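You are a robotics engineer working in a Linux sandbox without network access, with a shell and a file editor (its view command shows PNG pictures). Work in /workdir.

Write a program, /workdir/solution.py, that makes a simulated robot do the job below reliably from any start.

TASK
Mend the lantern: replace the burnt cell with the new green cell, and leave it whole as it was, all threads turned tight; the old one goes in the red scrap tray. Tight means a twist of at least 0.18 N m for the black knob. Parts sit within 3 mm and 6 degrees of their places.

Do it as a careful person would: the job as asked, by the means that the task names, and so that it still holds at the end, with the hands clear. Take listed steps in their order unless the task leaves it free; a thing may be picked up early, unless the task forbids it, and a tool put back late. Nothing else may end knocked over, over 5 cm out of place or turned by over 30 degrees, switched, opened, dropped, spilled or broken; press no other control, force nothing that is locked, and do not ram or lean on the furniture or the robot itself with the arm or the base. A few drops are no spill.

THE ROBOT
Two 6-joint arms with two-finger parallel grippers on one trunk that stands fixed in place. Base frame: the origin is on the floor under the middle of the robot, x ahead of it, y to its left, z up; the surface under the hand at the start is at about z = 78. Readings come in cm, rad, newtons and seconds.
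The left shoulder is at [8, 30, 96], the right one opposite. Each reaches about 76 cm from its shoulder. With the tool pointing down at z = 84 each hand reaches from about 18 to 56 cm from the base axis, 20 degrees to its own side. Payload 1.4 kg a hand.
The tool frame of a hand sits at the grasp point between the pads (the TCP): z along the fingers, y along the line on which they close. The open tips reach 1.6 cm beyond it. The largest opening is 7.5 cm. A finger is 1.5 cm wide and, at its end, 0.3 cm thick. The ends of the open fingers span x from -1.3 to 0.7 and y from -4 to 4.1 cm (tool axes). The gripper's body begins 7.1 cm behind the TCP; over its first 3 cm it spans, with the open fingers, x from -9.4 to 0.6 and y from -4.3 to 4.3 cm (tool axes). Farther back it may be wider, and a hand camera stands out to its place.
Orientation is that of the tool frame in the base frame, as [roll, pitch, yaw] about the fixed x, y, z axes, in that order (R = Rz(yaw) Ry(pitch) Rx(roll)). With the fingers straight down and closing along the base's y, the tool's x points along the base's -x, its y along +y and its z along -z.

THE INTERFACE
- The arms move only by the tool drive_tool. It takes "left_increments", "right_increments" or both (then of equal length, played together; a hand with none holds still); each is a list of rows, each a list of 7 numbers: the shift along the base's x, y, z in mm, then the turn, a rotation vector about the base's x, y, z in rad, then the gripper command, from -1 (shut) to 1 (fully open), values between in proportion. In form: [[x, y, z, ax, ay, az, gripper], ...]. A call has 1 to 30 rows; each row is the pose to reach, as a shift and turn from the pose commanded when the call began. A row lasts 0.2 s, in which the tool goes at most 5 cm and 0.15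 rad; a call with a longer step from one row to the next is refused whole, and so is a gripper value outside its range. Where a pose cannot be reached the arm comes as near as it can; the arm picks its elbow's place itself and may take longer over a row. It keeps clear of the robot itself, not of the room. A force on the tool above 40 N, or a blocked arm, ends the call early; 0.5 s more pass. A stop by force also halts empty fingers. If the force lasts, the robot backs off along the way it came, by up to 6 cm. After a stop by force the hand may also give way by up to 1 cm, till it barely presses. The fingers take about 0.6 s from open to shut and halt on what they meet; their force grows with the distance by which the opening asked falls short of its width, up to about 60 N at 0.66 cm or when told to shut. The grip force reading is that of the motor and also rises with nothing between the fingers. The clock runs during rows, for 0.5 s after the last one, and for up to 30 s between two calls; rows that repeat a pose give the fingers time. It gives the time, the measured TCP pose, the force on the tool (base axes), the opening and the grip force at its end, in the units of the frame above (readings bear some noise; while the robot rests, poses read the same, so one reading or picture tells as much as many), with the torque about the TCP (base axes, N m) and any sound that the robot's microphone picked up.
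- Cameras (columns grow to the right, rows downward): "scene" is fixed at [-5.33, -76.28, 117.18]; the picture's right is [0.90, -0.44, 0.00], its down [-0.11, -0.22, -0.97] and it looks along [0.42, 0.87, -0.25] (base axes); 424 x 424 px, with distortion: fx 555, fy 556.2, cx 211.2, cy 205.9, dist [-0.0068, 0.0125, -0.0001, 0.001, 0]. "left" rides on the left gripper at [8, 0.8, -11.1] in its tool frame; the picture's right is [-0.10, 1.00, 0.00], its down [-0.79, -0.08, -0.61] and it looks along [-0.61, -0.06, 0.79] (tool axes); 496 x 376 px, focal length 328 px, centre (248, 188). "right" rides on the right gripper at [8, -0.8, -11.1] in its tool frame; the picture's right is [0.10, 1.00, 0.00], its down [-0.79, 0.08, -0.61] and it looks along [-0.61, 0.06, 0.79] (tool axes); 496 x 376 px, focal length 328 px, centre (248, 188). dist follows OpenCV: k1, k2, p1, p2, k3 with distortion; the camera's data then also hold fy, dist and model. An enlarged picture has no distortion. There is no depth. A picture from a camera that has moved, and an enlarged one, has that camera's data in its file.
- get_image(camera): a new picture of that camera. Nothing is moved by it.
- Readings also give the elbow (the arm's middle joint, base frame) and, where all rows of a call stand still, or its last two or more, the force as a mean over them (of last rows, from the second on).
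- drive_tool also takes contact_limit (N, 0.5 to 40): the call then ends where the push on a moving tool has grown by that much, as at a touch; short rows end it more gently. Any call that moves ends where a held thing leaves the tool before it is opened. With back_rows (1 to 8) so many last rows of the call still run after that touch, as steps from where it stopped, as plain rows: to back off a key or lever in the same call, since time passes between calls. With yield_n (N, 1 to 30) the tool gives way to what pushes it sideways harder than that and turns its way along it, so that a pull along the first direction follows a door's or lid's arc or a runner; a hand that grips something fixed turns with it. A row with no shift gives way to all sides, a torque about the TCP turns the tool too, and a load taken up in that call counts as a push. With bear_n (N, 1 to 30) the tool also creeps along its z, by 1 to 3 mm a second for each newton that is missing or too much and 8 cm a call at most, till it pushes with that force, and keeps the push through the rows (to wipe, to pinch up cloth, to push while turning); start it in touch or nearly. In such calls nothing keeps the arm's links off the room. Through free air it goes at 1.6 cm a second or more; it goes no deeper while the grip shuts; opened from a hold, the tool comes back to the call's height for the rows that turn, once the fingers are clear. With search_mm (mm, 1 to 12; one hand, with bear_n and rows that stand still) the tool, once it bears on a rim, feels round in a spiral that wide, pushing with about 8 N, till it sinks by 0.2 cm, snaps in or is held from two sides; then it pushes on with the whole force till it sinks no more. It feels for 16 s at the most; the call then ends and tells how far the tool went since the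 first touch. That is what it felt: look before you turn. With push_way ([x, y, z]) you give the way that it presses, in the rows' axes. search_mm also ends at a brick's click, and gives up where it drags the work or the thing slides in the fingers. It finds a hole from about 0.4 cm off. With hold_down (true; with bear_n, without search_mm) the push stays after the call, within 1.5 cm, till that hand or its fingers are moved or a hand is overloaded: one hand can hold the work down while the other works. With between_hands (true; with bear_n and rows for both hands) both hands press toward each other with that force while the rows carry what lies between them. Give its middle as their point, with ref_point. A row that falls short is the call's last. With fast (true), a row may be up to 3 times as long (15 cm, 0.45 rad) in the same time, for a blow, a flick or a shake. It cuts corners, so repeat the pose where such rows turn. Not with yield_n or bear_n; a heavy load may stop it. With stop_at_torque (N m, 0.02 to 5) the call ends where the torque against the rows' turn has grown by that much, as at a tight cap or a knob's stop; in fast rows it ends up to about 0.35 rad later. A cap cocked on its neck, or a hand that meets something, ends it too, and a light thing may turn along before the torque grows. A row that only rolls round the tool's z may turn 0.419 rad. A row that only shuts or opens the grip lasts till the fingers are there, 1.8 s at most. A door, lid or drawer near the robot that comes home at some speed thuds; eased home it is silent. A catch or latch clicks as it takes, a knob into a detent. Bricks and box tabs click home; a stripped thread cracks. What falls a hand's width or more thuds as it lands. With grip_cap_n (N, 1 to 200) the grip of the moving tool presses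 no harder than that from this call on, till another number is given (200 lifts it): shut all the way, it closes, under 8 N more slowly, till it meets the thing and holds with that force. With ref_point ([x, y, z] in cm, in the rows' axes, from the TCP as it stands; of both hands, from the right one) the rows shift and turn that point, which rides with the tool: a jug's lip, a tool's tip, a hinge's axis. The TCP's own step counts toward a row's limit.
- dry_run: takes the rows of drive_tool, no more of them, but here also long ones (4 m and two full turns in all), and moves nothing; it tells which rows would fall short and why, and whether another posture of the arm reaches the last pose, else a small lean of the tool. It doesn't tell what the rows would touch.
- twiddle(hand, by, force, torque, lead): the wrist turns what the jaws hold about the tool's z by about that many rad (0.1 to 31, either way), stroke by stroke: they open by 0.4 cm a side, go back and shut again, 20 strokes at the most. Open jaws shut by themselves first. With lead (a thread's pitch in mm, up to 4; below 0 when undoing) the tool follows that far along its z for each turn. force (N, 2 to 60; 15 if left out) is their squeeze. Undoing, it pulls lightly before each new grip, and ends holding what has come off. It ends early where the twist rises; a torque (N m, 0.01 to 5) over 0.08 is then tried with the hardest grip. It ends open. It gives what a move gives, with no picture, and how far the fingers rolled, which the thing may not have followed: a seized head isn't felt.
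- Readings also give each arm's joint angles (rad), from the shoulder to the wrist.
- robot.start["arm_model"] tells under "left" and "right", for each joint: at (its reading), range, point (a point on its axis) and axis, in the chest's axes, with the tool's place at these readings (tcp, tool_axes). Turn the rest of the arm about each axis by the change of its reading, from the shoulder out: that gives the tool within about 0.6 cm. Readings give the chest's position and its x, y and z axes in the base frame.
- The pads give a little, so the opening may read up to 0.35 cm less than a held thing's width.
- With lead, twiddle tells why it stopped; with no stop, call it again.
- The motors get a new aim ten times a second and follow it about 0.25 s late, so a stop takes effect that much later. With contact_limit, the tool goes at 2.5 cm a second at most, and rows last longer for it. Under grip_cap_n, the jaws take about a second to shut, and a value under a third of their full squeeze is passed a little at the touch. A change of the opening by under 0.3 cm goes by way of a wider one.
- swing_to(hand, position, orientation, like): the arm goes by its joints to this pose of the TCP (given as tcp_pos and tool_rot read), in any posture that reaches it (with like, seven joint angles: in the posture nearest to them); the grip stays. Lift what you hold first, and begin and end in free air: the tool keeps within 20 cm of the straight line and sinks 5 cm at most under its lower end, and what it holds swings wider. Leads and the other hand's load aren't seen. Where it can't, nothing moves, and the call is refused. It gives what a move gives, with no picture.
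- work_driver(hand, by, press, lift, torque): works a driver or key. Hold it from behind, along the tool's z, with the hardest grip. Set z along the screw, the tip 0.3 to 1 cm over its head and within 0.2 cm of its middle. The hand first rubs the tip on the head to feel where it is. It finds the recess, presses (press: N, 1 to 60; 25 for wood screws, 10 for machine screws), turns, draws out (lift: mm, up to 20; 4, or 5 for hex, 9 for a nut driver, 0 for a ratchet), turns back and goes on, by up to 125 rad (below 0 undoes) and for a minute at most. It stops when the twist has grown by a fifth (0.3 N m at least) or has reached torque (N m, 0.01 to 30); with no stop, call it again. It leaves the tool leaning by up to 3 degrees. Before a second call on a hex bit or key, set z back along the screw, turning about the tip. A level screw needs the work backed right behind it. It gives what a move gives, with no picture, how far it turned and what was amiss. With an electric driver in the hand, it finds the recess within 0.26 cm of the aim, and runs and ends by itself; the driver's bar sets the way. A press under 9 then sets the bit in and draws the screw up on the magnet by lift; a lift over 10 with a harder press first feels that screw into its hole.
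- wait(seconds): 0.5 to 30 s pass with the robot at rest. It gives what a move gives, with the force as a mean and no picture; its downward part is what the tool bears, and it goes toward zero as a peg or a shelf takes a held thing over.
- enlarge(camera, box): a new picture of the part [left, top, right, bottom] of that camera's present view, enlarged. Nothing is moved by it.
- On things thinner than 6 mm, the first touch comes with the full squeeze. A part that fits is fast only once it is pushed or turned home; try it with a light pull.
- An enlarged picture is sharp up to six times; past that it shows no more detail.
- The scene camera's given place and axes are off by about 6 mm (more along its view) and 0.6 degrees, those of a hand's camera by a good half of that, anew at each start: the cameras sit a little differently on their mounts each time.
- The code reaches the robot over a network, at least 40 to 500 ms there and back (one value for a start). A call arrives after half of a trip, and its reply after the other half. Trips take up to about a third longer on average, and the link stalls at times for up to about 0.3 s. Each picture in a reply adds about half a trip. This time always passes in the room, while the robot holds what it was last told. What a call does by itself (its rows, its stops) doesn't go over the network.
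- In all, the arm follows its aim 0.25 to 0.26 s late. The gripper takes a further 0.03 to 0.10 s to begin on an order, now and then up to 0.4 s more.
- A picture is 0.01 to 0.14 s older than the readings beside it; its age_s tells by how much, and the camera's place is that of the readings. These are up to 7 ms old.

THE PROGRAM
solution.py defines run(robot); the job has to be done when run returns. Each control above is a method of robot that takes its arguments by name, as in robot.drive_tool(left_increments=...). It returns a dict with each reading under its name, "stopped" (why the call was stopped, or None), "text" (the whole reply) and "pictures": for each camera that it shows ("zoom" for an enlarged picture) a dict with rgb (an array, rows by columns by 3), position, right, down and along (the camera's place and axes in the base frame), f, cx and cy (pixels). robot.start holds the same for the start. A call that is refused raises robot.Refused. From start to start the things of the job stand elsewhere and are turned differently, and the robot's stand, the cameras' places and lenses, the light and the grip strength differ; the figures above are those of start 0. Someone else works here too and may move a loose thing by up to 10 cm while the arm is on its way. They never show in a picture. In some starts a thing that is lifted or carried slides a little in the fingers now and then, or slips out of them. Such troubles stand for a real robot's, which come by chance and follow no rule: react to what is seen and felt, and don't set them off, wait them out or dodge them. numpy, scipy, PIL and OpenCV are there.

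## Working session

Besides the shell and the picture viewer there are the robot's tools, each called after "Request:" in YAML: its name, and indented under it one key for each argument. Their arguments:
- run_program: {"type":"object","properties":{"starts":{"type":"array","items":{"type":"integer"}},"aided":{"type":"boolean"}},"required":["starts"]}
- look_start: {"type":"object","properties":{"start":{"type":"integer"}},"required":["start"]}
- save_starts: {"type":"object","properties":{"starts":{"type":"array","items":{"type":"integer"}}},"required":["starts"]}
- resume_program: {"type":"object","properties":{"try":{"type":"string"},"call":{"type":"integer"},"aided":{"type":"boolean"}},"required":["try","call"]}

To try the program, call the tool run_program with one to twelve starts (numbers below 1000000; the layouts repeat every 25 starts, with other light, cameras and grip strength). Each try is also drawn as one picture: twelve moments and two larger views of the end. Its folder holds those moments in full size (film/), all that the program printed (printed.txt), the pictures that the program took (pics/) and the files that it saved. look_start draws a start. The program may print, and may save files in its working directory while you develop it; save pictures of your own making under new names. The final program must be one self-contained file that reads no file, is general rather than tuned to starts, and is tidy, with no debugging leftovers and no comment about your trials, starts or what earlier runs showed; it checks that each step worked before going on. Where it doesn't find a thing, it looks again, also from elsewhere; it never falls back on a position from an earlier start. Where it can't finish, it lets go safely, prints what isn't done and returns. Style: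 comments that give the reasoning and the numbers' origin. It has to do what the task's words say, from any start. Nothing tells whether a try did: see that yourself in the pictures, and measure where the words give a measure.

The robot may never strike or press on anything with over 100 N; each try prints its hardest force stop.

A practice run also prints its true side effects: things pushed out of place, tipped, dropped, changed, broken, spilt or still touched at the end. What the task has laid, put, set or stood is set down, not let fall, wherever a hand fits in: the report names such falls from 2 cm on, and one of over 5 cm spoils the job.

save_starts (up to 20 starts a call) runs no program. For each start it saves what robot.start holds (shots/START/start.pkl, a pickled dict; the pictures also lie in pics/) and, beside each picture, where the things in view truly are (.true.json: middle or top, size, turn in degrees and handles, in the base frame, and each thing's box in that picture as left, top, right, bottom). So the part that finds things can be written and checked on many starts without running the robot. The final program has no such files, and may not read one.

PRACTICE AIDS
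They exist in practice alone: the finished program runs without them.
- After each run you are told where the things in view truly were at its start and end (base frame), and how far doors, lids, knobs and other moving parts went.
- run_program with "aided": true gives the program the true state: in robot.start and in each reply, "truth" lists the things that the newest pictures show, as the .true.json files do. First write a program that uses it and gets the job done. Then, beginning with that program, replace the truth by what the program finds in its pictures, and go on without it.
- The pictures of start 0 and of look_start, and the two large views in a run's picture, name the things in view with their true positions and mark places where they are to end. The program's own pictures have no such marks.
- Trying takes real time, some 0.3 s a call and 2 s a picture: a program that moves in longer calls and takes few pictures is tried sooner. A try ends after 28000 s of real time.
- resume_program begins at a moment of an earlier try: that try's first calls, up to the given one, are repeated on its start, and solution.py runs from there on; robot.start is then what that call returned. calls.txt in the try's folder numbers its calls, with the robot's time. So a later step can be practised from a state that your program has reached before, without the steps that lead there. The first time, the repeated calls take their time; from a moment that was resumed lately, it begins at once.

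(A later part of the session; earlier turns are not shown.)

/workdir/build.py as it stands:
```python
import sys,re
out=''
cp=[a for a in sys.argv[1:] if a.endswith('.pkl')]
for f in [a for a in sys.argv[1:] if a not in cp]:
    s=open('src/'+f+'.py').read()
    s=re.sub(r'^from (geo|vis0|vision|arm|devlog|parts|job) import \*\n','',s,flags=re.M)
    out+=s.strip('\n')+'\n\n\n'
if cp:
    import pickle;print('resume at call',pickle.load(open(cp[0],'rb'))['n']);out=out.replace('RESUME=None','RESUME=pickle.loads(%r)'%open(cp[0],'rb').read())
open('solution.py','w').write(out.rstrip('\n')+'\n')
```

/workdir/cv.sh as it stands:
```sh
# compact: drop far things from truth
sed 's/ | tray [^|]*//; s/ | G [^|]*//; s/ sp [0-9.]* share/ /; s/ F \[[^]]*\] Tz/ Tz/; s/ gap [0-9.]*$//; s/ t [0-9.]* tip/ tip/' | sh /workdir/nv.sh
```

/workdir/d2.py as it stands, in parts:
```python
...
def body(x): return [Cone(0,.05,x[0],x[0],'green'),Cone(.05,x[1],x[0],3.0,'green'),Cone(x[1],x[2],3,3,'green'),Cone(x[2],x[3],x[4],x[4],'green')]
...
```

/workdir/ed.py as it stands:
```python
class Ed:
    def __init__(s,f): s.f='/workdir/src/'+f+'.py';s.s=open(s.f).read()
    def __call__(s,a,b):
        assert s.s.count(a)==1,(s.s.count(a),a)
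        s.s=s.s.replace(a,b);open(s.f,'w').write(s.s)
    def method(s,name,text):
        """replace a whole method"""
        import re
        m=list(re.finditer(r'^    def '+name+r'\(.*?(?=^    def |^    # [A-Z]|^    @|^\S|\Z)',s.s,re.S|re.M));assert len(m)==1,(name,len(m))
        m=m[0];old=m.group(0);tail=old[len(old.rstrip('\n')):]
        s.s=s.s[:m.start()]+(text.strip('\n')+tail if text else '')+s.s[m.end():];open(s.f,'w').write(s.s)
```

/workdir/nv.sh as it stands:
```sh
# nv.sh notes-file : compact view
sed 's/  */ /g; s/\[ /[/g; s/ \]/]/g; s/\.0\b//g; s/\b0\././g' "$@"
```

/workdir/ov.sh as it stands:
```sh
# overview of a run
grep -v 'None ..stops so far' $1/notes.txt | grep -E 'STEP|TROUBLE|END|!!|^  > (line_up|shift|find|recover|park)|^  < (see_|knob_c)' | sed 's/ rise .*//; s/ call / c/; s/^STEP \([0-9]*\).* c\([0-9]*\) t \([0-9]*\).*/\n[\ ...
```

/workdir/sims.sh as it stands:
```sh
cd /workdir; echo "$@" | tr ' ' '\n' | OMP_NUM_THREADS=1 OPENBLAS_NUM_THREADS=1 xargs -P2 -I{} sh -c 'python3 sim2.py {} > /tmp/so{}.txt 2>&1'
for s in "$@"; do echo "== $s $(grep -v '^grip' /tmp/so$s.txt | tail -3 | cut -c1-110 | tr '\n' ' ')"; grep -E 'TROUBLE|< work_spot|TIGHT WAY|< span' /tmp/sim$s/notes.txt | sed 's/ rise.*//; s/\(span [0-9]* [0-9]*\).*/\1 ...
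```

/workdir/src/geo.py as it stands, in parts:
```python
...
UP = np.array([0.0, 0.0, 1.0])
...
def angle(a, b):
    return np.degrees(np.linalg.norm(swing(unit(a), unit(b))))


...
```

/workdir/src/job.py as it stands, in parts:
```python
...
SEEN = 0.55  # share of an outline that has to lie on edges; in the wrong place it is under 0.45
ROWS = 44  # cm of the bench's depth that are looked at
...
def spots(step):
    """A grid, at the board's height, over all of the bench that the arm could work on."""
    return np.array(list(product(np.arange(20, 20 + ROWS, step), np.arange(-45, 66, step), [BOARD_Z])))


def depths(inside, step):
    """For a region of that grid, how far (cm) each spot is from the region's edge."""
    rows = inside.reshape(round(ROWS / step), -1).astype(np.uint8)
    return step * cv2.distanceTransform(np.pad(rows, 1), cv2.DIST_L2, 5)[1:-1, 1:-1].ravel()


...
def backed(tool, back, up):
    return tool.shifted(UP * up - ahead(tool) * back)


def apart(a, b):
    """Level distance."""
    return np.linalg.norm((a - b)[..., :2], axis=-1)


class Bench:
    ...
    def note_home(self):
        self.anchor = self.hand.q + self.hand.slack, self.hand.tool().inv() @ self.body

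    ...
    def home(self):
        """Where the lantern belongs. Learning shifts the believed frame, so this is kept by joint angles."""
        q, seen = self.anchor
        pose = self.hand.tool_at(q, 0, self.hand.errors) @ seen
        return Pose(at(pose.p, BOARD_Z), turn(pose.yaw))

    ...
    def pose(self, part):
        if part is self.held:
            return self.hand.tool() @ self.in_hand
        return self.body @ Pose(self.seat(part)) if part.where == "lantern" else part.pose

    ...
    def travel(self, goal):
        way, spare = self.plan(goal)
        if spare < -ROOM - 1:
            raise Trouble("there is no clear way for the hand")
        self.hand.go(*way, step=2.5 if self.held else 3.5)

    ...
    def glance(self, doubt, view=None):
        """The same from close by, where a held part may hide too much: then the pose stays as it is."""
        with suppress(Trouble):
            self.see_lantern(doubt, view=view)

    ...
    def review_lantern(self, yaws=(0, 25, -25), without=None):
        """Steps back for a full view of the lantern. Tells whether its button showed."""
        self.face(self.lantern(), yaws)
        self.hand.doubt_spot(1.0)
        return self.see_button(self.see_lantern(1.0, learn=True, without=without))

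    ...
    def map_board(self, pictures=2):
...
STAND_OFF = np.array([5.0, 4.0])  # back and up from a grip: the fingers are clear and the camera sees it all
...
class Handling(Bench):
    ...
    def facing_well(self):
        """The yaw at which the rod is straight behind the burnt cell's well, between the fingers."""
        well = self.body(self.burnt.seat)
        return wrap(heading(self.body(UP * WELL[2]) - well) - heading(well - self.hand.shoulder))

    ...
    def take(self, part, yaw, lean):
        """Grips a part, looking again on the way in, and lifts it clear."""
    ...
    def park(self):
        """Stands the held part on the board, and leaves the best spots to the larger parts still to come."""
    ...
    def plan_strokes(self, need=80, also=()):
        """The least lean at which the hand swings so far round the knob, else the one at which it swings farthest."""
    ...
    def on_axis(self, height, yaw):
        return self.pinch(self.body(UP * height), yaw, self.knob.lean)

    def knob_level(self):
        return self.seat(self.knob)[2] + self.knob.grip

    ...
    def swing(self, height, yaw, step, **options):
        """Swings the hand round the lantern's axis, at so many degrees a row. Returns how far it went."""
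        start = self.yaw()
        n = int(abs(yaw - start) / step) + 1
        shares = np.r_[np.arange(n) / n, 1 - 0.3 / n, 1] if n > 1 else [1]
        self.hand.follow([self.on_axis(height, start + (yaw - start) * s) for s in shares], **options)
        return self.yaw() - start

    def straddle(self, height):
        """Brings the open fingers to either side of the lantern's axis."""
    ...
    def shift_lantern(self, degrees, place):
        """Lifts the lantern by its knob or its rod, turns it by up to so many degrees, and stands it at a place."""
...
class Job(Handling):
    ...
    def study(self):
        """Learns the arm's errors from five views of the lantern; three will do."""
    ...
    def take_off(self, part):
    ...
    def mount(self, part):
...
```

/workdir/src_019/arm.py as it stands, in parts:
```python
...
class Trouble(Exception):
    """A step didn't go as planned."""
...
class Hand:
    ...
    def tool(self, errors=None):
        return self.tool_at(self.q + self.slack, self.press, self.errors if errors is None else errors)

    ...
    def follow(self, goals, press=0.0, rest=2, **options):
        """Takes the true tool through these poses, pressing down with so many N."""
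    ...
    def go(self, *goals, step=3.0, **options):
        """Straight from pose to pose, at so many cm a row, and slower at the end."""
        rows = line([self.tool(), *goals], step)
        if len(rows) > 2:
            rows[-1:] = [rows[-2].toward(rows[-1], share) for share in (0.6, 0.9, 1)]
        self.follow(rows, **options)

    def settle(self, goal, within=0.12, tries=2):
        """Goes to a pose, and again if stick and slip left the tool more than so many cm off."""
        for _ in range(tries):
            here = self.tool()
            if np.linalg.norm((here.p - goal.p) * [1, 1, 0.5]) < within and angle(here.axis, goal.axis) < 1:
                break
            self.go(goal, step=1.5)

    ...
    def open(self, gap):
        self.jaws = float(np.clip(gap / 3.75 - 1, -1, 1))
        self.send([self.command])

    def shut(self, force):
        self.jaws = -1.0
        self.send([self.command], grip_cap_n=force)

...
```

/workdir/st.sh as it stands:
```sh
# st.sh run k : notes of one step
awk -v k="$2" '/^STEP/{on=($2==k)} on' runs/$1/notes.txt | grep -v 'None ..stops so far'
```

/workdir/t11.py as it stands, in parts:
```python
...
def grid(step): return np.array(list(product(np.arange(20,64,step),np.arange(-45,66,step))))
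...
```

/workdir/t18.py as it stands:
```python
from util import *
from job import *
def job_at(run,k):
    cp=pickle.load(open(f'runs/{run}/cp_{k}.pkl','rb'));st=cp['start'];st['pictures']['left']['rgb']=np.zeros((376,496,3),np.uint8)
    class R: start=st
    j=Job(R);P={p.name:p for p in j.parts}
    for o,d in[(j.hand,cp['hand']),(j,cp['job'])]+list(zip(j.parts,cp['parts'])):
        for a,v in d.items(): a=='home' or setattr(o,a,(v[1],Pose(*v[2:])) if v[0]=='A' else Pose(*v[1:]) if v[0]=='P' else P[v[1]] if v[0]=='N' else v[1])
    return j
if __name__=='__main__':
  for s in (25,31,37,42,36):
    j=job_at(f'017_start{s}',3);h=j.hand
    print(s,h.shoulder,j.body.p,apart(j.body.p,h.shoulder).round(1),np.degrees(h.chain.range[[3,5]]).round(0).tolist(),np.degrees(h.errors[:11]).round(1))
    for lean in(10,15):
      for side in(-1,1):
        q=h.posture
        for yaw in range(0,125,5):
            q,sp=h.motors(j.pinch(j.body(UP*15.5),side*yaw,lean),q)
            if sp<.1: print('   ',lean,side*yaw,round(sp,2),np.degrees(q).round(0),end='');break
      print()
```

```bash
cd /workdir; sh st.sh 021_start125 11 | grep -vE '^ +mv|= rel|= held' | sh cv.sh | cut -c1-120 | head -90
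```

```text
STEP 11 put on the hat call 325 t 546.5 real 878
 > fetch hat 25
 < way_in (0, 25) hat [43.99 41.93 78.92] [25, 30, 36, 42, 48, 54] rise 2200
 > take hat 0 25
 fit 328 hat .83 foot [43.66 41.7 -.27] tilt [.6 .2] moved [-.32 -.23 -.38]
 fit 330 hat .83 foot [43.61 41.93 -.16] tilt [.4 .1] moved [-.05 .23 .11]
 shut 15 2.31 16
 > lift
 fit 334 hat .84 foot [40.59 41.03 4.04] tilt [1. .3] moved [.03 .01 .06]
 fit 334 hat .84 foot [40.59 41.03 4.04] tilt [1. .3] moved [.03 .01 .06]
 < way_in (np.float64(-25.35581269136418), np.float64(25.670057581744306)) hat [38.17 16.72 90.52] [np.float64(25.670057
 > insert hat -25.4
 > line_up hat -25.4 0
 fit 336 hat .83 foot [34.1 21.21 16.43] tilt [-.3 -.3] moved [-.05 -.02 -.01]
 fit 336 hat .83 foot [34.1 21.21 16.43] tilt [-.3 -.3] moved [-.05 -.02 -.01]
 fit 337 lantern .86 foot [38.21 16.91 .23] tilt [.1 .2] moved [.06 .21 .23]
 fit 339 lantern .63 foot [38.09 16.89 .09] tilt [.1 .] moved [-.13 -.04 .09]
 fit 341 lantern .93 foot [38.14 16.92 .01] tilt [-. -.] moved [.03 .02 .01]
 fit 347 lantern .56 foot [38.16 16.93 .02] tilt [. .] moved [.03 .01 .02]
 > lower 
 > let_go lantern
 fit 353 lantern .71 foot [38.26 16.88 .22] tilt [.1 .1] moved [.11 -.04 .22]
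 fit 353 lantern .64 foot [38.25 16.9 .01] tilt [. .] moved [.09 -.02 .01]
 fit 353 hat .92 foot [38.29 16.86 12.31] tilt [-1.1 -.4] moved [-.01 -.05 .58]
 < seat_miss .5817060928324764 hat rise 2200
 fit 355 lantern .87 foot [38.38 16.75 -.11] tilt [-2.6 .3] moved [-.23 -.1 -.12]
 < see_button True rise 2200
 fit 356 lantern .85 foot [38.21 16.69 .] tilt [-.1 .1] moved [.2 -.01 .]
 fit 356 hat .90 foot [38.22 16.64 12.05] tilt [-.7 .3] moved [.01 -.07 .55]
 < seat_miss .5532149032463138 hat rise 2200
 fit 358 lantern .69 foot [37.73 17.1 .83] tilt [.7 -1.] moved [-.37 .27 .83]
 fit 358 lantern .65 foot [38.06 16.91 .27] tilt [2.1 -1.1] moved [.13 .06 .26]
 < see_button True rise 2200
 < way_in (0, 25) hat [37.79 16.95 91.06] rise 2200
 > take hat 0 25
 fit 361 lantern .71 foot [38.1 16.91 .61] tilt [. -.1] moved [.35 -.1 .61]
 fit 361 lantern .69 foot [38.2 16.84 .5] tilt [. -.] moved [.45 -.16 .5]
 fit 363 lantern .65 foot [38.15 16.95 .63] tilt [-.1 -.3] moved [.03 .01 .63]
 shut 15 2.28 14.8
 > lift
 fit 370 hat .80 foot [34.58 18.35 16.8] tilt [-1.3 .1] moved [.12 -.05 -.01]
 fit 370 hat .80 foot [34.59 18.35 16.79] tilt [-1.4 .1] moved [.13 -.05 -.01]
 ## TROUBLE the hat doesn't sit in its place
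 > free_hand
 > lift
 fit 373 hat .81 foot [31.88 19.4 16.84] tilt [-1.6 .3] moved [.03 . -.03]
 fit 373 hat .81 foot [31.88 19.4 16.84] tilt [-1.6 .3] moved [.03 . -.03]
 > take_stock
 fit 375 lantern .83 foot [38.18 16.84 .01] tilt [-2. 1.1] moved [-.21 .08 -.]
 < see_button False rise 2200
 > fetch hat 25
 < way_in (np.float64(-.16646417250080958), np.float64(25.238091795389714)) hat [37.68 17.1 90.28] [np.float64(25.238091
 > insert hat -.2
 > line_up hat -.2 0
 fit 377 hat .84 foot [31.83 19.47 15.95] tilt [.6 -.2] moved [-.03 -.03 -.]
 fit 377 hat .84 foot [31.83 19.47 15.95] tilt [.6 -.2] moved [-.03 -.03 -.]
 fit 378 lantern .99 foot [37.94 16.93 .08] tilt [. .2] moved [.19 -.11 .08]
 fit 380 lantern .70 foot [37.92 16.88 .11] tilt [-. .1] moved [-.02 -.05 .11]
 fit 382 lantern .35 foot [37.95 16.99 .04] tilt [. .1] moved [.04 .09 .04]
 ## TROUBLE the lantern isn't where it was
 fit 387 lantern .20 foot [37.92 16.88 -.] tilt [-. -.] moved [-. -.02 -.]
 ## TROUBLE the lantern isn't where it was
 > lift
 fit 391 hat .77 foot [34.62 18.37 16.21] tilt [-1.3 .6] moved [-.01 .05 .01]
 fit 391 hat .77 foot [34.62 18.37 16.21] tilt [-1.3 .6] moved [-.01 .05 .01]
 > line_up hat -.2 .2
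 fit 393 hat .83 foot [32.65 18.95 16.33] tilt [-.8 .4] moved [.02 -.04 -.02]
 fit 393 hat .83 foot [32.65 18.95 16.33] tilt [-.8 .4] moved [.02 -.04 -.02]
 fit 394 lantern .94 foot [38.07 16.78 .13] tilt [-. .1] moved [.15 -.11 .13]
 fit 396 lantern .66 foot [38.04 16.9 .] tilt [-. .1] moved [-.03 .12 .]
 fit 398 lantern .53 foot [38.01 16.86 -.03] tilt [-. -.1] moved [-.03 -.06 -.03]
 ## TROUBLE the lantern isn't where it was
 fit 403 lantern .36 foot [37.97 16.83 -.03] tilt [. .] moved [-.07 -.09 -.03]
 ## TROUBLE the lantern isn't where it was
 > lift
 fit 407 hat .86 foot [34.74 18.16 15.97] tilt [3.1 -.8] moved [-.05 .04 .03]
 fit 407 hat .88 foot [34.72 18.17 15.98] tilt [3.4 -1.] moved [-.06 .05 .04]
 > line_up hat -.2 -.2
 fit 409 hat .78 foot [32.16 19.36 16.17] tilt [.5 -.2] moved [-. -.02 .04]
 fit 409 hat .78 foot [32.16 19.36 16.17] tilt [.5 -.2] moved [-.01 -.02 .04]
 fit 410 lantern .89 foot [38.06 17.13 .1] tilt [-.1 -.] moved [.01 .2 .1]
 fit 412 lantern .72 foot [38.03 17.01 -.08] tilt [-. .] moved [-.02 -.11 -.08]
 fit 414 lantern .61 foot [38.01 16.98 -.04] tilt [-. -.] moved [-.02 -.03 -.04]
 fit 420 lantern .47 foot [38.03 16.99 .02] tilt [-. .] moved [.02 .01 .02]
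 ## TROUBLE the lantern isn't where it was
 > lower 
 > let_go lantern
 fit 426 lantern .63 foot [38.11 17. -.17] tilt [-.1 .] moved [.1 .02 -.17]
 fit 426 lantern .63 foot [38.04 17.03 -.02] tilt [-. .] moved [.03 .05 -.02]
 fit 426 hat .77 foot [38.15 17.01 12.31] tilt [-1.2 -.1] moved [.02 . .98]
```

```bash
cd /workdir; rm -rf src_021; cp -r src src_021; cat > e7.py <<'E'
from ed import Ed
r=Ed('parts')
r('''PITCH, THREAD =''','''GLOBE_GRIP, GLOBE_WIDTH = 8.6, 5.4  # height of the fingertips in the whole lantern, just over the sleeve
PITCH, THREAD =''')
r('''TRAY_FLOOR, TRAY_RIM =''','''WHOLE, STRIPPED = 2.4, 1.4  # the lantern's weight (N), from how far the arm sags under it
TRAY_FLOOR, TRAY_RIM =''')
r=Ed('job')
r('''        if share < SEEN:
            raise Trouble("the lantern isn't where it was")
''','''        if share < SEEN:
            raise Trouble("the lantern isn't where it was")
        if self.anchor and angle(pose.axis, UP) > 5:  # once the arm is known, an upright one reads under 3
            raise Trouble("the lantern doesn't stand upright")
''')
r('''        height, width = (self.knob_level(), self.knob.width) if self.knob.where == "lantern" else (11.3, 0.5)
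''','''        whole = self.knob.where == "lantern"
        height, width, weight = (self.knob_level(), self.knob.width, WHOLE) if whole else (11.3, 0.5, STRIPPED)
''')
r('''        hand.go(self.on_axis(height + 1.3, -half), step=0.5)
''','''        hand.go(self.on_axis(height + 1, -half), step=0.4, press=-weight)
''')
r('''path.append(self.on_axis(height + 1.3, half''','''path.append(self.on_axis(height + 1, half''')
r('''        hand.follow(path)
''','''        hand.follow(path, -weight)
        hand.go(self.on_axis(height, half), step=0.4, press=-weight)
''')
r('''        else:
            hand.go(self.on_axis(self.knob_level() - 0.1, yaw), step=0.4)
''','''        else:
            hand.go(self.on_axis(self.knob_level() + 0.2, yaw), step=0.4, press=-WHOLE)
            hand.go(self.on_axis(self.knob_level() - 0.1, yaw), step=0.4)
''')
r('''        self.robot, self.mount_known = robot, False
''','''        self.robot, self.mount_known = robot, False
        self.work_place = None  # where the lantern stands while it is open
        self.jolted = False  # whether there has been trouble since the globe was last on its seat for sure
''')
r.method('work_spot','''
    def work_spot(self):
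        """A bare spot about 35 cm from the shoulder, with a clear way to it and room round it, if there is one.

        The lantern walks toward the robot by up to 3 cm while its knob is turned, so it keeps 8 cm
        from the board's edge where it can.
        """
        feet, here, cell = spots(1), self.body.p, self.new.pose.p
        reach = apart(feet, self.hand.shoulder)
        taken = feet[~self.bare & (apart(feet, here) > 7)]  # nearer than that, the lantern shades the board
        inland = depths(filled(self.bare), 1)
        good = (depths(self.bare, 1) > 4.6) & (inland > 6) & (reach < apart(here, self.hand.shoulder) - 2)
        cost = (np.maximum(np.abs(reach - 35), 1) + 0.1 * apart(feet, here) + 2 * np.maximum(8.5 - inland, 0)
                + 0.7 * np.maximum(13 - apart(feet, cell), 0))
        for foot in feet[good][np.argsort(cost[good])]:
            way = np.linspace(here, foot, 20)
            if apart(way[:, None], taken).min() > 4.5 and apart(way, cell).min() > min(apart(here, cell) - 0.3, 7):
                return foot
        return None
''')
r('''def upright(pose):''','''def filled(inside):
    """The convex hull of a region of the 1 cm grid."""
    rows = inside.reshape(ROWS, -1).astype(np.uint8)
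    return cv2.fillConvexPoly(rows, cv2.convexHull(cv2.findNonZero(rows)), 1).ravel() > 0 if rows.any() else inside


def upright(pose):''')
r('''            self.study()
            self.map_board()

    def unscrew''','''            self.study()
            self.map_board()
        self.work_place = self.body.p

    def unscrew''')
r('''            self.shift_lantern(-self.facing_well(), self.body.p)''','''            self.shift_lantern(-self.facing_well(), self.work_place)''')
r('''self.home.p if fully else self.body.p''','''self.home.p if fully else self.work_place''')
r('''        """Turns the lantern as it stood and, if fully, stands it where it stood."""''','''        """Turns the lantern as it stood, and stands it where it stood if fully, else on its work place."""''')
r('''            if apart(before.p, self.body.p) > 3 > apart(before.p, self.home.p):
                self.note_home()  # someone has given it a new place
''','''            if apart(before.p, self.body.p) > 3:  # someone has given it a new place
                self.work_place = self.body.p
                if apart(before.p, self.home.p) < 3:
                    self.note_home()
''')
r('''        else:
            self.review_lantern()  # the body may have been turned a little with the knob
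            self.take(''','''        else:
            self.take(''')
r('''        if part.where == "lantern":
            self.take_off(part)
        if part is self.held:''','''        if part.where == "lantern":
            if part is not self.knob:
                self.review_lantern()  # the body may have been turned a little with the knob
            self.take_off(part)
        if part is self.held:''')
r('''    def start_knob(self):''','''    def centre_globe(self):
        """Nips the globe lightly from two sides, twice over: that brings it onto the axis, where it drops home."""
        hand = self.hand
        self.plan_strokes(45)
        self.straddle(GLOBE_GRIP, 7.5)
        for yaw in np.clip([0, -45, 45, -45, 45], -self.span, self.span):
            self.swing(GLOBE_GRIP, yaw, 8)
            self.glance(0.3)
            hand.settle(self.on_axis(GLOBE_GRIP, yaw), 0.08, 3)
            hand.shut(4)
            hand.open(7.5)
        self.swing(GLOBE_GRIP, 0, 8)
        hand.go(backed(hand.tool(), *STAND_OFF), step=1.5)
        self.jolted = False

    def cover(self):
        """The globe only stands on the tower; a jolt can leave it off its seat, and the hat high on it."""
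        if self.jolted and self.hat.where != "lantern":
            if self.held:
                self.park()
            self.centre_globe()
        self.mount(self.hat)

    def start_knob(self):''')
r('''("put on the hat", lambda: self.mount(self.hat))''','''("put on the hat", self.cover)''')
r('''    def straddle(self, height):''','''    def straddle(self, height, opening=5.5):''')
r('''        hand.open(5.5)
        self.travel(backed(self.on_axis(height, 0), *STAND_OFF))''','''        hand.open(opening)
        self.travel(backed(self.on_axis(height, 0), *STAND_OFF))''')
r('''        lost = [part for part in self.parts if part.where == "lost"]
''','''        self.jolted |= self.tower.where != "lantern" or self.hat.where != "lantern"
        lost = [part for part in self.parts if part.where == "lost"]
''')
E
python3 e7.py; cat > t26.py <<'E'
from t18 import *
import glob
for d in sorted(glob.glob('runs/0[12][19]_start*/cp_3.pkl')):
    run=d.split('/')[1]
    if run[:3] not in('019','021'): continue
    j=job_at(run,3);h=j.hand
    if apart(j.body.p,h.shoulder)<=38.5: continue
    p=j.work_spot();inl=depths(filled(j.bare),1)
    k=None if p is None else np.argmin(apart(spots(1),p))
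    print(run,int(run.split('start')[1])%25,j.body.p[:2].round(1),'reach %.1f'%apart(j.body.p,h.shoulder),'cell',j.new.pose.p[:2].round(0),'->',None if p is None else (p[:2],'reach %.1f inland %.1f edge %.1f cell %.1f'%(apart(p,h.shoulder),inl[k],13+p[0]-j.body.p[0],apart(p,j.new.pose.p))))
E
python3 t26.py
```

```text
019_start77 2 [49.1 19.9] reach 44.2 cell [46. 10.] -> (array([44., 27.]), 'reach 38.1 inland 9.0 edge 7.9 cell 17.1')
019_start84 9 [49.5 15.2] reach 45.9 cell [58.  3.] -> (array([45., 26.]), 'reach 39.2 inland 9.0 edge 8.5 cell 26.4')
019_start89 14 [47.8 20.2] reach 42.9 cell [42.  5.] -> (array([43., 27.]), 'reach 37.1 inland 9.0 edge 8.2 cell 21.6')
019_start97 22 [47.6 15.1] reach 44.2 cell [52.  7.] -> (array([43., 27.]), 'reach 37.1 inland 9.0 edge 8.4 cell 22.3')
019_start98 23 [47.5 15. ] reach 44.2 cell [52.  8.] -> (array([43., 27.]), 'reach 37.1 inland 9.0 edge 8.5 cell 20.9')
019_start99 24 [47.8  9.7] reach 46.5 cell [55. -8.] -> (array([43., 26.]), 'reach 37.2 inland 9.0 edge 8.2 cell 36.4')
021_start129 4 [48.8 15.8] reach 45.1 cell [39. 16.] -> (array([44., 29.]), 'reach 38.0 inland 9.0 edge 8.2 cell 13.4')
021_start130 5 [47.3  4.7] reach 48.5 cell [ 51. -14.] -> (array([42., 24.]), 'reach 36.5 inland 8.6 edge 7.7 cell 39.3')
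021_start134 9 [49.5 15.2] reach 46.0 cell [58.  3.] -> (array([44., 27.]), 'reach 38.1 inland 9.0 edge 7.5 cell 27.9')
021_start139 14 [47.8 20.2] reach 42.9 cell [43.  5.] -> (array([43., 27.]), 'reach 37.1 inland 9.0 edge 8.2 cell 21.6')
021_start140 15 [49.4 19.7] reach 44.6 cell [43. 17.] -> (array([45., 30.]), 'reach 39.0 inland 9.0 edge 8.6 cell 13.0')
021_start143 18 [49.1 19.1] reach 44.5 cell [53. 29.] -> (array([43., 24.]), 'reach 37.5 inland 8.0 edge 6.9 cell 10.9')
021_start144 19 [48.  14.6] reach 44.7 cell [48. 22.] -> (array([42.,  9.]), 'reach 41.7 inland 8.0 edge 7.0 cell 14.3')
```

```bash
cd /workdir; cat > t27.py <<'E'
from t18 import *
import sys
for run in sys.argv[1:]:
    j=job_at(run,3);b=j.bare.reshape(ROWS,-1);F=spots(1).reshape(ROWS,-1,3)
    print(run,j.body.p,j.new.pose.p)
    for i in range(ROWS-1,11,-1):
        print('%2d'%F[i,0,0],''.join('L' if apart(F[i,k],j.body.p)<3.6 else 'c' if apart(F[i,k],j.new.pose.p)<1 else '.' if b[i,k] else '#' for k in range(b.shape[1]-1,25,-1)))
E
python3 t27.py 021_start144 021_start143
```

```text
021_start144 [48.01 14.55 78.82] [48.3  21.79 78.74]
63 ###############################################........##############################
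62 ###############################################........##############################
61 ####################################################.#..#############################
60 ####################################################.....############################
59 ############........................##########.....#......#.......#.#################
58 ############........................##########........................###############
57 ############.........................########........................################
56 ############.........................#######.#.......................################
55 ############..........................#####..#.....#................#################
54 ############..........................#####..#....####..............#################
53 #############..........................###..##....#######...........#################
52 #############..........................##...##...#######............#################
51 ##############.............................##...#LLLL###............#################
50 ##############.............................##...LLLLLL#.............#################
49 ##############.............................c#..LLLLLLL#.............#################
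48 ###############...........................#cc..LLLLLLLL............##################
47 ###############................................LLLLLLL...........#.##################
46 ###############.................................LLLLLL............###################
45 ################.................................LLLL............####################
44 ################.................................................####################
43 ############..##................................................#################....
42 ############....................................................#############........
41 ############...................................................##########............
40 ############...................................................######................
39 ############..................................................####...................
38 ############.........................................................................
37 ############.........................................................................
36 ############.........................................................................
35 #########################################..............############.####.............
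34 #####################################################################################
33 #####################################################################################
32 #####################################################################################
021_start143 [49.12 19.14 78.83] [52.85 28.71 78.54]
63 ################################################..####.............##################
62 ###############################################....##.............###################
61 ##############################################.......##.#############################
60 ##########.........................###########.............................##########
59 ##########..........................#########..............................##########
58 ##########..........................########..............................###########
57 ###########.........................#######..............................############
56 ###########.........................#######..##..........................############
55 ############........................##.###...######.....................#############
54 ############........................##.##....######....................##############
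53 #############.......................cc......#######....................##############
52 #############.......................c......#LLLLL##...................###############
51 #############..............................LLLLLL#...................################
50 ##############............................#LLLLLLL..................#################
49 ##############............................#LLLLLLL............##....#################
48 ##############.............................LLLLLLL.........##########################
47 ########.######............................LLLLLL.........###########################
46 ########..#####..............................LLL.........############################
45 ########....###..........................................############################
44 ########......#..........................................############################
43 ########................................................#############################
42 ########................................................#############################
41 ########................................................#############################
40 ########................................................#############################
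39 ########................................................#############################
38 ########................................................#############################
37 ########................................................#############################
36 #########################################..........#.################################
35 #####################################################################################
34 #####################################################################################
33 #####################################################################################
32 #####################################################################################
```

```bash
cd /workdir; cat > e8.py <<'E'
from ed import Ed
r=Ed('job')
r.method('work_spot','''
    def work_spot(self):
        """A bare spot 35 to 38 cm from the shoulder, with a clear way to it and room round it, if there is one.

        The lantern walks toward the robot by up to 3 cm while its knob is turned, so it keeps 8 cm
        from the board's edge where it can.
        """
        feet, here, cell = spots(1), self.body.p, self.new.pose.p
        free = self.bare | (apart(feet, here) < 7)  # nearer than that, the lantern hides and shades the board
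        reach, inland = apart(feet, self.hand.shoulder), depths(filled(self.bare), 1)
        good = (depths(free, 1) > 4.6) & (inland > 5.5) & (reach < apart(here, self.hand.shoulder) - 2)
        cost = (np.maximum(np.abs(reach - 35), 1) + 2 * np.maximum(reach - 38, 0) + 2 * np.maximum(8 - inland, 0)
                + 0.1 * apart(feet, here) + 0.5 * np.maximum(13 - apart(feet, cell), 0))
        for foot in feet[good][np.argsort(cost[good])]:
            way = np.linspace(here, foot, 20)
            if (apart(way[:, None], feet[~free]).min() > 4.5
                    and apart(way, cell).min() > min(apart(here, cell) - 0.5, 7)):
                return foot
        return None
''')
E
python3 e8.py; python3 t26.py; sed -i 's/in(.019.,.021.)/in("017","018","019","021")/; s/0\[12\]\[19\]/0[12][1789]/' t26.py; python3 t26.py | grep -E '^01[78]'
```

```text
019_start77 2 [49.1 19.9] reach 44.2 cell [46. 10.] -> (array([43., 27.]), 'reach 37.1 inland 8.0 edge 6.9 cell 17.3')
019_start84 9 [49.5 15.2] reach 45.9 cell [58.  3.] -> (array([44., 29.]), 'reach 38.0 inland 8.0 edge 7.5 cell 29.5')
019_start89 14 [47.8 20.2] reach 42.9 cell [42.  5.] -> (array([42., 27.]), 'reach 36.1 inland 8.0 edge 7.2 cell 21.6')
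019_start97 22 [47.6 15.1] reach 44.2 cell [52.  7.] -> (array([42., 27.]), 'reach 36.1 inland 8.0 edge 7.4 cell 22.7')
019_start98 23 [47.5 15. ] reach 44.2 cell [52.  8.] -> (array([42., 27.]), 'reach 36.1 inland 8.0 edge 7.5 cell 21.4')
019_start99 24 [47.8  9.7] reach 46.5 cell [55. -8.] -> (array([42., 27.]), 'reach 36.1 inland 8.0 edge 7.2 cell 37.7')
021_start129 4 [48.8 15.8] reach 45.1 cell [39. 16.] -> (array([43., 29.]), 'reach 37.0 inland 8.0 edge 7.2 cell 13.1')
021_start130 5 [47.3  4.7] reach 48.5 cell [ 51. -14.] -> (array([41., 22.]), 'reach 35.9 inland 8.0 edge 6.7 cell 37.6')
021_start134 9 [49.5 15.2] reach 46.0 cell [58.  3.] -> (array([43., 27.]), 'reach 37.1 inland 8.0 edge 6.5 cell 28.5')
021_start139 14 [47.8 20.2] reach 42.9 cell [43.  5.] -> (array([42., 27.]), 'reach 36.1 inland 8.0 edge 7.2 cell 21.6')
021_start140 15 [49.4 19.7] reach 44.6 cell [43. 17.] -> (array([44., 30.]), 'reach 38.0 inland 8.0 edge 7.6 cell 12.9')
021_start143 18 [49.1 19.1] reach 44.5 cell [53. 29.] -> (array([43., 22.]), 'reach 37.9 inland 8.0 edge 6.9 cell 11.9')
021_start144 19 [48.  14.6] reach 44.7 cell [48. 22.] -> (array([42., 17.]), 'reach 38.3 inland 8.0 edge 7.0 cell 7.9')
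017_start27 2 [49.  19.9] reach 44.2 cell [46. 10.] -> (array([41., 22.]), 'reach 35.9 inland 19.4 edge 5.0 cell 13.0')
017_start29 4 [49.  15.7] reach 45.3 cell [39. 16.] -> (array([42., 30.]), 'reach 36.0 inland 20.0 edge 6.0 cell 13.8')
017_start30 5 [47.2  4.8] reach 48.3 cell [ 51. -14.] -> (array([39., 16.]), 'reach 35.9 inland 17.8 edge 4.8 cell 32.2')
017_start34 9 [49.3 15.2] reach 45.8 cell [58.  3.] -> (array([41., 22.]), 'reach 35.9 inland 19.0 edge 4.7 cell 25.3')
017_start36 11 [47.4 10. ] reach 46.0 cell [39. -5.] -> (array([39., 16.]), 'reach 35.8 inland 18.2 edge 4.6 cell 20.6')
017_start40 15 [49.4 19.6] reach 44.6 cell [44. 17.] -> (array([42., 30.]), 'reach 36.0 inland 19.2 edge 5.6 cell 13.1')
017_start44 19 [48.1 14.7] reach 44.8 cell [48. 22.] -> (array([39., 15.]), 'reach 36.2 inland 18.2 edge 3.9 cell 11.6')
018_start54 4 [49.  15.7] reach 45.3 cell [39. 16.] -> (array([43., 29.]), 'reach 37.0 inland 8.0 edge 7.0 cell 13.1')
018_start55 5 [47.3  4.8] reach 48.4 cell [ 51. -14.] -> (array([41., 22.]), 'reach 35.9 inland 8.0 edge 6.7 cell 37.4')
018_start61 11 [47.2 10.2] reach 45.8 cell [39. -5.] -> (array([41., 22.]), 'reach 35.9 inland 8.0 edge 6.8 cell 26.6')
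018_start65 15 [49.5 19.7] reach 44.7 cell [44. 17.] -> (array([44., 30.]), 'reach 38.0 inland 8.0 edge 7.5 cell 12.9')
018_start66 16 [41.9  4.4] reach 44.1 cell [ 34. -16.] -> (array([36., 10.]), 'reach 36.1 inland 8.0 edge 7.1 cell 25.7')
018_start68 18 [49.1 19.2] reach 44.5 cell [53. 29.] -> (array([43., 22.]), 'reach 37.9 inland 8.0 edge 6.9 cell 11.9')
018_start69 19 [48.1 14.5] reach 44.8 cell [48. 22.] -> (array([42., 17.]), 'reach 38.3 inland 8.0 edge 6.9 cell 7.9')
018_start70 20 [49.7 10.3] reach 47.9 cell [57. -7.] -> (array([44., 29.]), 'reach 38.0 inland 8.0 edge 7.3 cell 38.3')
018_start71 21 [45.  10.4] reach 43.7 cell [41. -0.] -> (array([39., 16.]), 'reach 35.8 inland 8.0 edge 7.0 cell 16.5')
```

```bash
cd /workdir; python3 build.py geo vision parts arm job dev; sh sims.sh 4 19 | cut -c1-400; python3 build.py geo vision parts arm job dev runs/021_start125/cp_11.pkl; sed -n 320,330p runs/021_start125/calls.txt | cut -c1-150
```

```text
== 4 The lantern is mended. t 1061.1 cpu 40 turns -0.05 [{'name': 'black knob', 'centre': [48.5, 15.1, 92.6], 'yaw': 0}, {'name': 'lantern 
 < work_spot [42. 29. 78.8]; < span 50 15; < span 80 15; < span 45 15;
== 19 The lantern is mended. t 1023.6 cpu 38 turns -0.06 [{'name': 'black knob', 'centre': [48.2, 15.0, 92.6], 'yaw': 0}, {'name': 'lantern 
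 < work_spot [41. 16. 78.8]; < span 55 15; < span 80 15; < span 50 15;
resume at call 325
320 540.0 s drive_tool
321 542.2 s drive_tool
322 543.0 s drive_tool
323 544.1 s drive_tool
324 546.5 s drive_tool
325 546.6 s get_image
326 549.0 s drive_tool
327 553.2 s drive_tool
328 553.2 s get_image
329 555.6 s drive_tool
330 555.6 s get_image
```

Request:
resume_program:
  try: "021_start125"
  call: 325
  aided: true

```text
start 125: the program ran to its end; ended at 1088 s after 330 calls; force stops 0; side effects: ln body was pushed out of place; picture: runs/022_start125/film.png
truly, at the start (base frame, cm): green cell middle [31.6, -0.4, 82.0], turned 160.0 degrees; light tower middle [43.5, 15.0, 86.9], turned -90.0 degrees; lantern globe middle [43.5, 15.0, 88.5], turned -90.0 degrees; lantern hat middle [43.5, 15.0, 91.4], turned -90.0 degrees; black knob middle [43.5, 15.0, 93.4], turned -90.0 degrees; red scrap tray top [42.5, -13.5, 79.2], turned -90.0 degrees; lantern body middle [43.5, 15.0, 86.2], turned -90.0 degrees; grey rework board middle [42.5, 15.0, 79.5], turned -90.0 degrees; battery lead middle [42.5, -45.6, 79.0], turned to -0.0 degrees (shut 0.0, open 110.0); battery lead middle [43.4, -45.8, 79.1], turned to 0.0 degrees (shut 0.0, open 110.0); red scrap tray middle [42.5, -13.5, 80.5], turned -90.0 degrees; driver board middle [41.2, -48.2, 78.6], turned to -0.0 degrees (shut 0.0, open 170.0); battery middle [50.1, -48.0, 79.3], turned 3.0 degrees; driver board middle [47.7, -50.2, 78.6], turned to 0.0 degrees (shut 0.0, open 170.0); battery middle [54.7, -48.0, 79.3], turned 6.0 degrees; battery tray middle [46.5, -55.0, 79.1], turned -90.0 degrees
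truly, at the end (base frame, cm): light tower middle [27.0, 21.0, 86.4], turned 89.0 degrees; lantern globe middle [26.7, 21.1, 87.9], turned 95.0 degrees; lantern hat middle [26.1, 21.1, 90.8], turned 43.0 degrees; black knob middle [25.7, 21.0, 92.8], turned -47.0 degrees; burnt cell middle [44.3, -15.0, 82.4], turned 129.0 degrees; red scrap tray top [42.4, -13.5, 79.2], turned -90.0 degrees; lantern body middle [27.2, 21.0, 85.7], turned 42.0 degrees; battery middle [33.8, -48.0, 79.3], turned -4.0 degrees; driver board middle [35.9, -50.0, 78.6], turned to -0.0 degrees (shut 0.0, open 170.0); driver board middle [41.2, -48.2, 78.6], turned to -0.0 degrees (shut 0.0, open 170.0); grey rework board middle [42.4, 15.0, 79.5], turned -90.0 degrees; battery middle [43.7, -50.4, 79.3], turned 174.0 degrees; driver board middle [33.2, -59.8, 78.6], turned to -0.0 degrees (shut 0.0, open 170.0); battery middle [35.9, -61.6, 79.3], turned -173.0 degrees; driver board middle [47.7, -50.2, 78.6], turned to 0.0 degrees (shut 0.0, open 170.0); battery middle [50.1, -48.0, 79.3], turned 3.0 degrees
truly, parts that move: battery lead turns from 0 (shut) to 110 (open) degrees: -0 at the start, -0 to -0 on the way, -0 at the end; battery lead turns from 0 (shut) to 110 (open) degrees: 0 at the start, 0 to 0 on the way, 0 at the end; driver board turns from 0 (shut) to 170 (open) degrees: -0 at the start, -0 to -0 on the way, -0 at the end; driver board turns from 0 (shut) to 170 (open) degrees: 0 at the start, 0 to 0 on the way, 0 at the end; driver board turns from 0 (shut) to 170 (open) degrees: -0 at the start, -0 to -0 on the way, -0 at the end; driver board turns from 0 (shut) to 170 (open) degrees: -0 at the start, -0 to -0 on the way, -0 at the end
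Gave up: the left arm cannot reach [ 8.8 24.2 98.4]. Not done: screw the knob tight, stand the lantern as it stood, take the hand away.
The hand could not be got clear.
```

```bash
cd /workdir; sh ov.sh runs/022_start125 70 | cut -c1-1500; grep -oE '^STEP [0-9]+|[GB] [0-9.]+ [0-9.]+ [0-9.]+ y[-0-9]+( t[0-9]+)?|shut [0-9]+ [0-9.]+' runs/022_start125/notes.txt | awk '{k=$1; if(k=="G"||k=="B"){if(l[k]==$0)next; l[k]=$0} print}' | tr '\n' ';' | sed 's/STEP/\nSTEP/g' | cut -c1-2200
```

```text
;[11] c325 t0;> line_up hat -25.6 0;## TROUBLE the lantern isn't where it was;< see_button True ;## TROUBLE the hat doesn't sit in its place;< see_button False ;> park;> line_up hat 0 0
[12] c435 t708;> line_up knob 0 .1;> line_up knob 0 .3;< knob_comes_off False;## TROUBLE the lantern isn't where it was;< see_button False ;## TROUBLE the lantern isn't where it was;## TROUBLE the lantern isn't where it was;> find lantern 1;!! 643 None ["left hand out of reach, approached as far as the arm ;## TROUBLE the arm was stopped: out of reach;## TROUBLE the left arm cannot reach [8.9 24.4 98.4];## TROUBLE the left arm cannot reach [8.8 24.2 98.4];## TROUBLE the left arm cannot reach [8.8 24.2 98.4];## TROUBLE the left arm cannot reach [8.8 24.2 98.4];## TROUBLE the left arm cannot reach [8.8 24.1 98.4];## TROUBLE the left arm cannot reach [8.8 24.1 98.4];## TROUBLE the left arm cannot reach [8.8 24.1 98.4];END t 1087.8 real 1644;

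STEP 11;G 40.4 17.5 88.6 y-42 t9;B 41.6 17.4 86.2 y-90;shut 15 2.31;G 40.6 17.5 88.8 y-41 t2;B 41.6 17.3 86.2 y-90;shut 15 2.28;G 40.4 17.5 88.6 y-41 t8;G 40.4 17.5 88.6 y-42 t8;shut 4 5.35;G 40.4 17.8 88.6 y-44 t9;shut 4 5.31;G 40.7 17.9 88.6 y-40 t7;shut 4 5.38;G 41.5 17.3 88.5 y-36;shut 4 5.38;G 41.6 17.3 88.5 y-36;shut 4 5.35;G 41.6 17.5 88.5 y-36;shut 15 2.28;G 41.5 17.5 88.5 y-36;B 41.6 17.4 86.2 y-90;G 41.5 17.4 88.5 y-36;B 41.6 17.3 86.2 y-90;
STEP 12;shut 25 2.71;G 41.6 17.4 88.5 y-36;G 41.5 17.4 88.5 y-36;B 41.6 17.4 86.2 y-90;G 41.3 17.7 88.5 y-36;B 41.4 17.6 86.2 y-90;shut 40 2.71;G 41.2 17.8 88.5 y-37;B 41.2 17.7 86.2 y-91;shut 40 2.67;G 41 17.9 88.5 y-40;B 41.1 17.8 86.2 y-94;shut 40 2.71;G 40.9 17.9 88.5 y-42;B 40.9 17.8 86.2 y-96;shut 40 2.71;G 40.1 18.3 88.5 y-59;B 40.1 18.3 86.2 y-113;shut 40 2.71;G 38.7 18.9 88.5 y-87;B 38.7 19 86.2 y-141;shut 40 2.67;G 38.6 19 88.5 y-89;B 38.6 19.1 86.2 y-142;shut 40 2.71;G 37.3 19.6 88.5 y-113;B 37.4 19.6 86.2 y-166;shut 40 2.67;G 37.2 19.7 88.5 y-115;B 37.2 19.7 86.2 y-169;shut 40 2.67;G 36.3 20.3 88.5 y-134;B 36.4 20.3 86.2 y172;shut 40 2.67;G 36.2 20.3 88.5 y-136;B 36.2 20.3 86.2 y171;shut 60 2.67;G 35.2 20.6 88.5 y-150;B 35.3 20.6 86.2 y156;shut 60 2.67;G 32.6 21 88.5 y166;B 32.7 20.9 86.2 y113;shut 60 2.67;
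```

```bash
cd /workdir; sh st.sh 022_start125 12 | grep -E 'mv|shut|span|fit.*lantern|= rel' | sed 's/ t [0-9.]* tip/ tip/; s/= rel.*\(K [^|]*\)|.*\(B [^|]*\).*/\1 \2/; s/ sp [0-9.]* share//' | sh nv.sh | cut -c1-140 | sed -n '1,2p;24,100p'
```

```text
 < span 100 15 [-. 1.02 .43 7.23 -1.23 .68 -.07 .98] -.20886356985475735 [-.15 .12 -.01]
 mv 437 tip [31.8 6.71 4.18] err [-.08 -.2 -.21] [.1 -.1 -.1] P 0 F [-. . 2.] Tz .08 gap 5.28
 K 41.3 17.6 94.4 y-143 B 41.6 17.3 86.2 y-90 
 mv 458 tip [38.12 16.94 15.74] err [.25 -. .05] [-.2 -.5 -.] P 0 F [. . -3.] Tz .01 gap 2.71
 mv 459 tip [38.07 16.96 16.23] err [.2 -. .09] [-.2 -.4 -.] P 0 F [-2. 1. -3.] Tz .02 gap 2.71
 mv 460 tip [33.91 18.64 16.06] err [-.26 -. -.08] [.2 .5 .] P 0 F [4. -1. 1.] Tz .06 gap 2.71
 mv 462 tip [32.81 19.11 16.23] err [-.04 .04 .08] [.1 .1 -.1] P 0 F [4. -2. 2.] Tz .05 gap 2.71
 fit 464 lantern .94 foot [38.27 16.92 .2] tilt [.2 .1] moved [-.05 .16 .2]
 K 36.2 19.4 95.4 y-143 B 41.6 17.3 86.2 y-90 
 mv 465 tip [35.71 18.14 16.26] err [.09 .1 -.03] [.1 -.2 .1] P 0 F [-4. 2. -2.] Tz -.04 gap 2.71
 fit 466 lantern .98 foot [38.26 16.77 .01] tilt [.2 .2] moved [-.03 -.13 .01]
 K 39.1 18.6 95.7 y-142 B 41.6 17.3 86.2 y-90 
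 mv 467 tip [38.37 16.82 15.8] err [.04 -.01 .01] [.1 -. -.] P 0 F [-5. 2. -2.] Tz -.05 gap 2.71
 fit 468 lantern .97 foot [38.35 16.75 .07] tilt [.3 .] moved [.09 -.05 .07]
 K 41.8 17.3 95.2 y-143 B 41.6 17.3 86.2 y-90 
 mv 469 tip [38.49 16.77 15.86] err [.04 .01 .01] [.1 -. .] P 0 F [-5. 2. -3.] Tz .01 gap 2.71
 mv 470 tip [38.15 16.89 14.57] err [-.3 -. .51] [.3 .5 .] P .5 F [1. -2. 10.] Tz 0 gap 2.71
 fit 471 lantern .85 foot [38.3 16.83 -.11] tilt [.3 -.1] moved [-.06 .07 -.11]
 K 41.6 17.4 94 y-143 B 41.6 17.4 86.2 y-90 
 mv 472 tip [37.98 16.91 14.2] err [-.05 -.04 -.3] [-.2 . -.1] P 12 F [5. -2. 11.] Tz .01 gap 2.71
 mv 473 tip [38.36 16.96 14.05] err [.21 -.06 -.44] [.2 1.1 .4] P 12 F [-4. . 8.] Tz .13 gap 2.71
 mv 474 tip [38.37 16.97 14.69] err [.2 -.09 .23] [-.3 . .2] P 0 F [5. -3. 4.] Tz .1 gap 2.71
 mv 475 tip [38.24 17.19 15.27] err [.08 -.29 -.62] [.1 1. .2] P 0 F [-5. 1. -5.] Tz .03 gap 2.71
 mv 476 tip [38.3 17.16 15.44] err [.08 -.22 -.45] [.3 .9 .] P 0 F [-1. 1. -6.] Tz -.02 gap 2.71
 mv 477 tip [38.54 17.06 15.7] err [.04 .02 -.19] [. .3 .] P 0 F [-2. 2. -7.] Tz 0 gap 2.71
 fit 478 lantern .95 foot [38.29 16.84 1.08] tilt [-. .2] moved [-.05 .04 1.18]
 fit 478 lantern .97 foot [38.3 16.85 1.09] tilt [-.1 .1] moved [-.04 .05 .19]
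 mv 479 tip [38.42 17.12 14.85] err [.05 -.11 .19] [.1 .2 .1] P -2.4 F [5. -2. 1.] Tz -.03 gap 2.71
 mv 480 tip [38.41 17.12 14.65] err [.05 -.12 .28] [.1 .3 .] P 0 F [3. . 6.] Tz .07 gap 2.71
 mv 483 tip [38.29 16.28 14.85] err [-.16 -.03 .39] [-.6 .1 .] P 0 F [-4. 3. -2.] Tz -.04 gap 5.48
 fit 484 lantern .94 foot [38.09 16.99 -.02] tilt [.3 .3] moved [-.2 .22 -.02]
 K 41.4 17.6 94 y117 B 41.4 17.6 86.2 y-90 
 mv 485 tip [37.95 16.63 14.29] err [-.12 .15 -.27] [-.1 .6 -.] P 0 F [4. -2. 1.] Tz -.02 gap 5.48
 mv 486 tip [38.06 16.7 14.4] err [-.02 .06 -.16] [.1 .3 .1] P 0 F [-. -. -2.] Tz -.06 gap 5.48
 shut 40 2.71 35.3
 mv 488 tip [37.96 16.75 13.78] err [-. .15 -.77] [.3 1. .2] P 18 F [-. -. 5.] Tz .05 gap 2.67
 mv 490 tip [38.01 17.33 13.51] err [.21 -.26 -1.05] [.5 1.9 .4] P 18 F [-3. -1. 11.] Tz .08 gap 2.71
 mv 493 tip [38.07 16.55 14.73] err [-.16 .03 .23] [-.3 .1 -.2] P 0 F [-5. 4. -3.] Tz -.05 gap 5.48
 fit 494 lantern .95 foot [37.84 17.19 -.07] tilt [.4 .2] moved [-.29 .2 -.07]
 K 41.2 17.7 94 y-83 B 41.2 17.7 86.2 y-91 
 mv 495 tip [37.86 16.82 14.45] err [-.08 .03 .01] [-.1 .1 .2] P 0 F [5. -3. 2.] Tz -.02 gap 5.48
 shut 40 2.67 35.8
 mv 497 tip [37.71 16.94 13.61] err [.01 .17 -.83] [.4 .9 .2] P 18 F [-2. 1. 4.] Tz .05 gap 2.67
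 mv 499 tip [37.84 17.38 13.38] err [.28 -.13 -1.07] [.2 2. .] P 18 F [-3. -1. 10.] Tz .1 gap 2.67
 mv 502 tip [37.95 16.77 14.68] err [-.1 -.07 .29] [-.5 -.2 .] P 0 F [-5. 2. -2.] Tz -.01 gap 5.48
 fit 503 lantern .90 foot [37.78 17.22 -.02] tilt [. .3] moved [-.16 .05 -.02]
 K 41.1 17.8 93.9 y76 B 41.1 17.8 86.2 y-94 
 mv 504 tip [37.81 16.9 14.49] err [-.03 -.1 .05] [-.1 .1 .1] P 0 F [4. -2. 1.] Tz .01 gap 5.48
 shut 40 2.71 35
 mv 506 tip [37.61 17.01 13.58] err [.03 .09 -.87] [.3 .9 .2] P 18 F [-. . 5.] Tz 0 gap 2.71
 mv 508 tip [37.64 17.32 13.33] err [.37 -.09 -1.12] [.1 2. .1] P 18 F [-3. -1. 9.] Tz .13 gap 2.71
 mv 511 tip [37.71 16.82 14.7] err [-.12 -.03 .31] [-.3 .2 -.] P 0 F [-5. 3. -2.] Tz -.06 gap 5.51
 fit 512 lantern .90 foot [37.58 17.18 -.06] tilt [.2 .5] moved [-.18 -.02 -.06]
 K 40.9 17.8 93.8 y-124 B 40.9 17.8 86.2 y-96 
 mv 513 tip [37.57 17.02 14.17] err [.06 .01 -.18] [.2 .4 .3] P 0 F [4. -2. 2.] Tz -.01 gap 5.51
 shut 40 2.71 35.3
 mv 515 tip [37.44 17.08 13.31] err [.09 .14 -1.04] [.4 .8 .5] P 18 F [-2. . 3.] Tz .03 gap 2.71
 mv 517 tip [36.95 17.79 13.14] err [.28 -.75 -1.21] [1.1 3.3 .5] P 18 F [-2. -. 9.] Tz .1 gap 2.71
 mv 520 tip [37.54 16.88 14.56] err [-.07 .01 .26] [-.2 .3 .] P 0 F [-5. 3. -4.] Tz -.07 gap 5.51
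 fit 521 lantern .95 foot [36.73 17.77 -.09] tilt [.8 .1] moved [-.8 .53 -.09]
 K 40.1 18.3 93.8 y35 B 40.1 18.3 86.2 y-113 
 mv 522 tip [36.86 17.46 14.14] err [.03 .02 -.13] [. .1 .1] P 0 F [4. -2. 2.] Tz -.01 gap 5.51
 shut 40 2.71 35.2
 mv 524 tip [36.64 17.55 13.28] err [.07 .22 -.98] [.3 1.1 .2] P 18 F [-1. 1. 4.] Tz .03 gap 2.71
 mv 526 tip [35.79 18.49 13.16] err [.31 -1.23 -1.11] [1.4 4.1 .5] P 18 F [-4. -. 10.] Tz .09 gap 2.71
 mv 529 tip [36.81 17.51 14.43] err [.07 .07 .22] [.1 -. .1] P 0 F [-4. 2. -2.] Tz -.06 gap 5.51
 fit 530 lantern .96 foot [35.48 18.36 -.] tilt [.5 .] moved [-1.33 .6 -.]
 K 38.7 19 93.7 y-165 B 38.7 19 86.2 y-141 
 mv 531 tip [35.54 18.02 14.33] err [. .01 .04] [.1 -.1 .2] P 0 F [4. -2. 2.] Tz -.02 gap 5.51
 shut 40 2.67 35.9
 mv 533 tip [35.28 18.08 13.4] err [.01 .25 -.89] [.3 .9 .4] P 18 F [-2. 1. 4.] Tz .03 gap 2.67
 mv 535 tip [35.41 18.76 13.15] err [.1 -.32 -1.14] [1. 2.1 .2] P 18 F [-3. -. 8.] Tz .08 gap 2.71
 mv 538 tip [35.57 17.86 14.43] err [-.13 -.05 .19] [-.4 .2 -.] P 0 F [-4. 3. -2.] Tz -.01 gap 5.48
 fit 539 lantern .98 foot [35.31 18.61 -.06] tilt [.1 -.3] moved [-.25 .22 -.06]
 K 38.6 19.1 93.7 y-5 B 38.6 19.1 86.2 y-142 
 mv 540 tip [35.27 18.16 14.06] err [-.03 -.03 -.12] [.1 .3 .1] P 0 F [4. -2. .] Tz -.02 gap 5.48
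 shut 40 2.71 34.8
 mv 542 tip [35.13 18.35 13.26] err [.12 .12 -.92] [.5 .9 .3] P 18 F [. -. 3.] Tz .05 gap 2.71
 mv 544 tip [34.45 19.18 13.1] err [.24 -.97 -1.08] [1.3 3.4 .6] P 18 F [-3. -. 8.] Tz .09 gap 2.71
```

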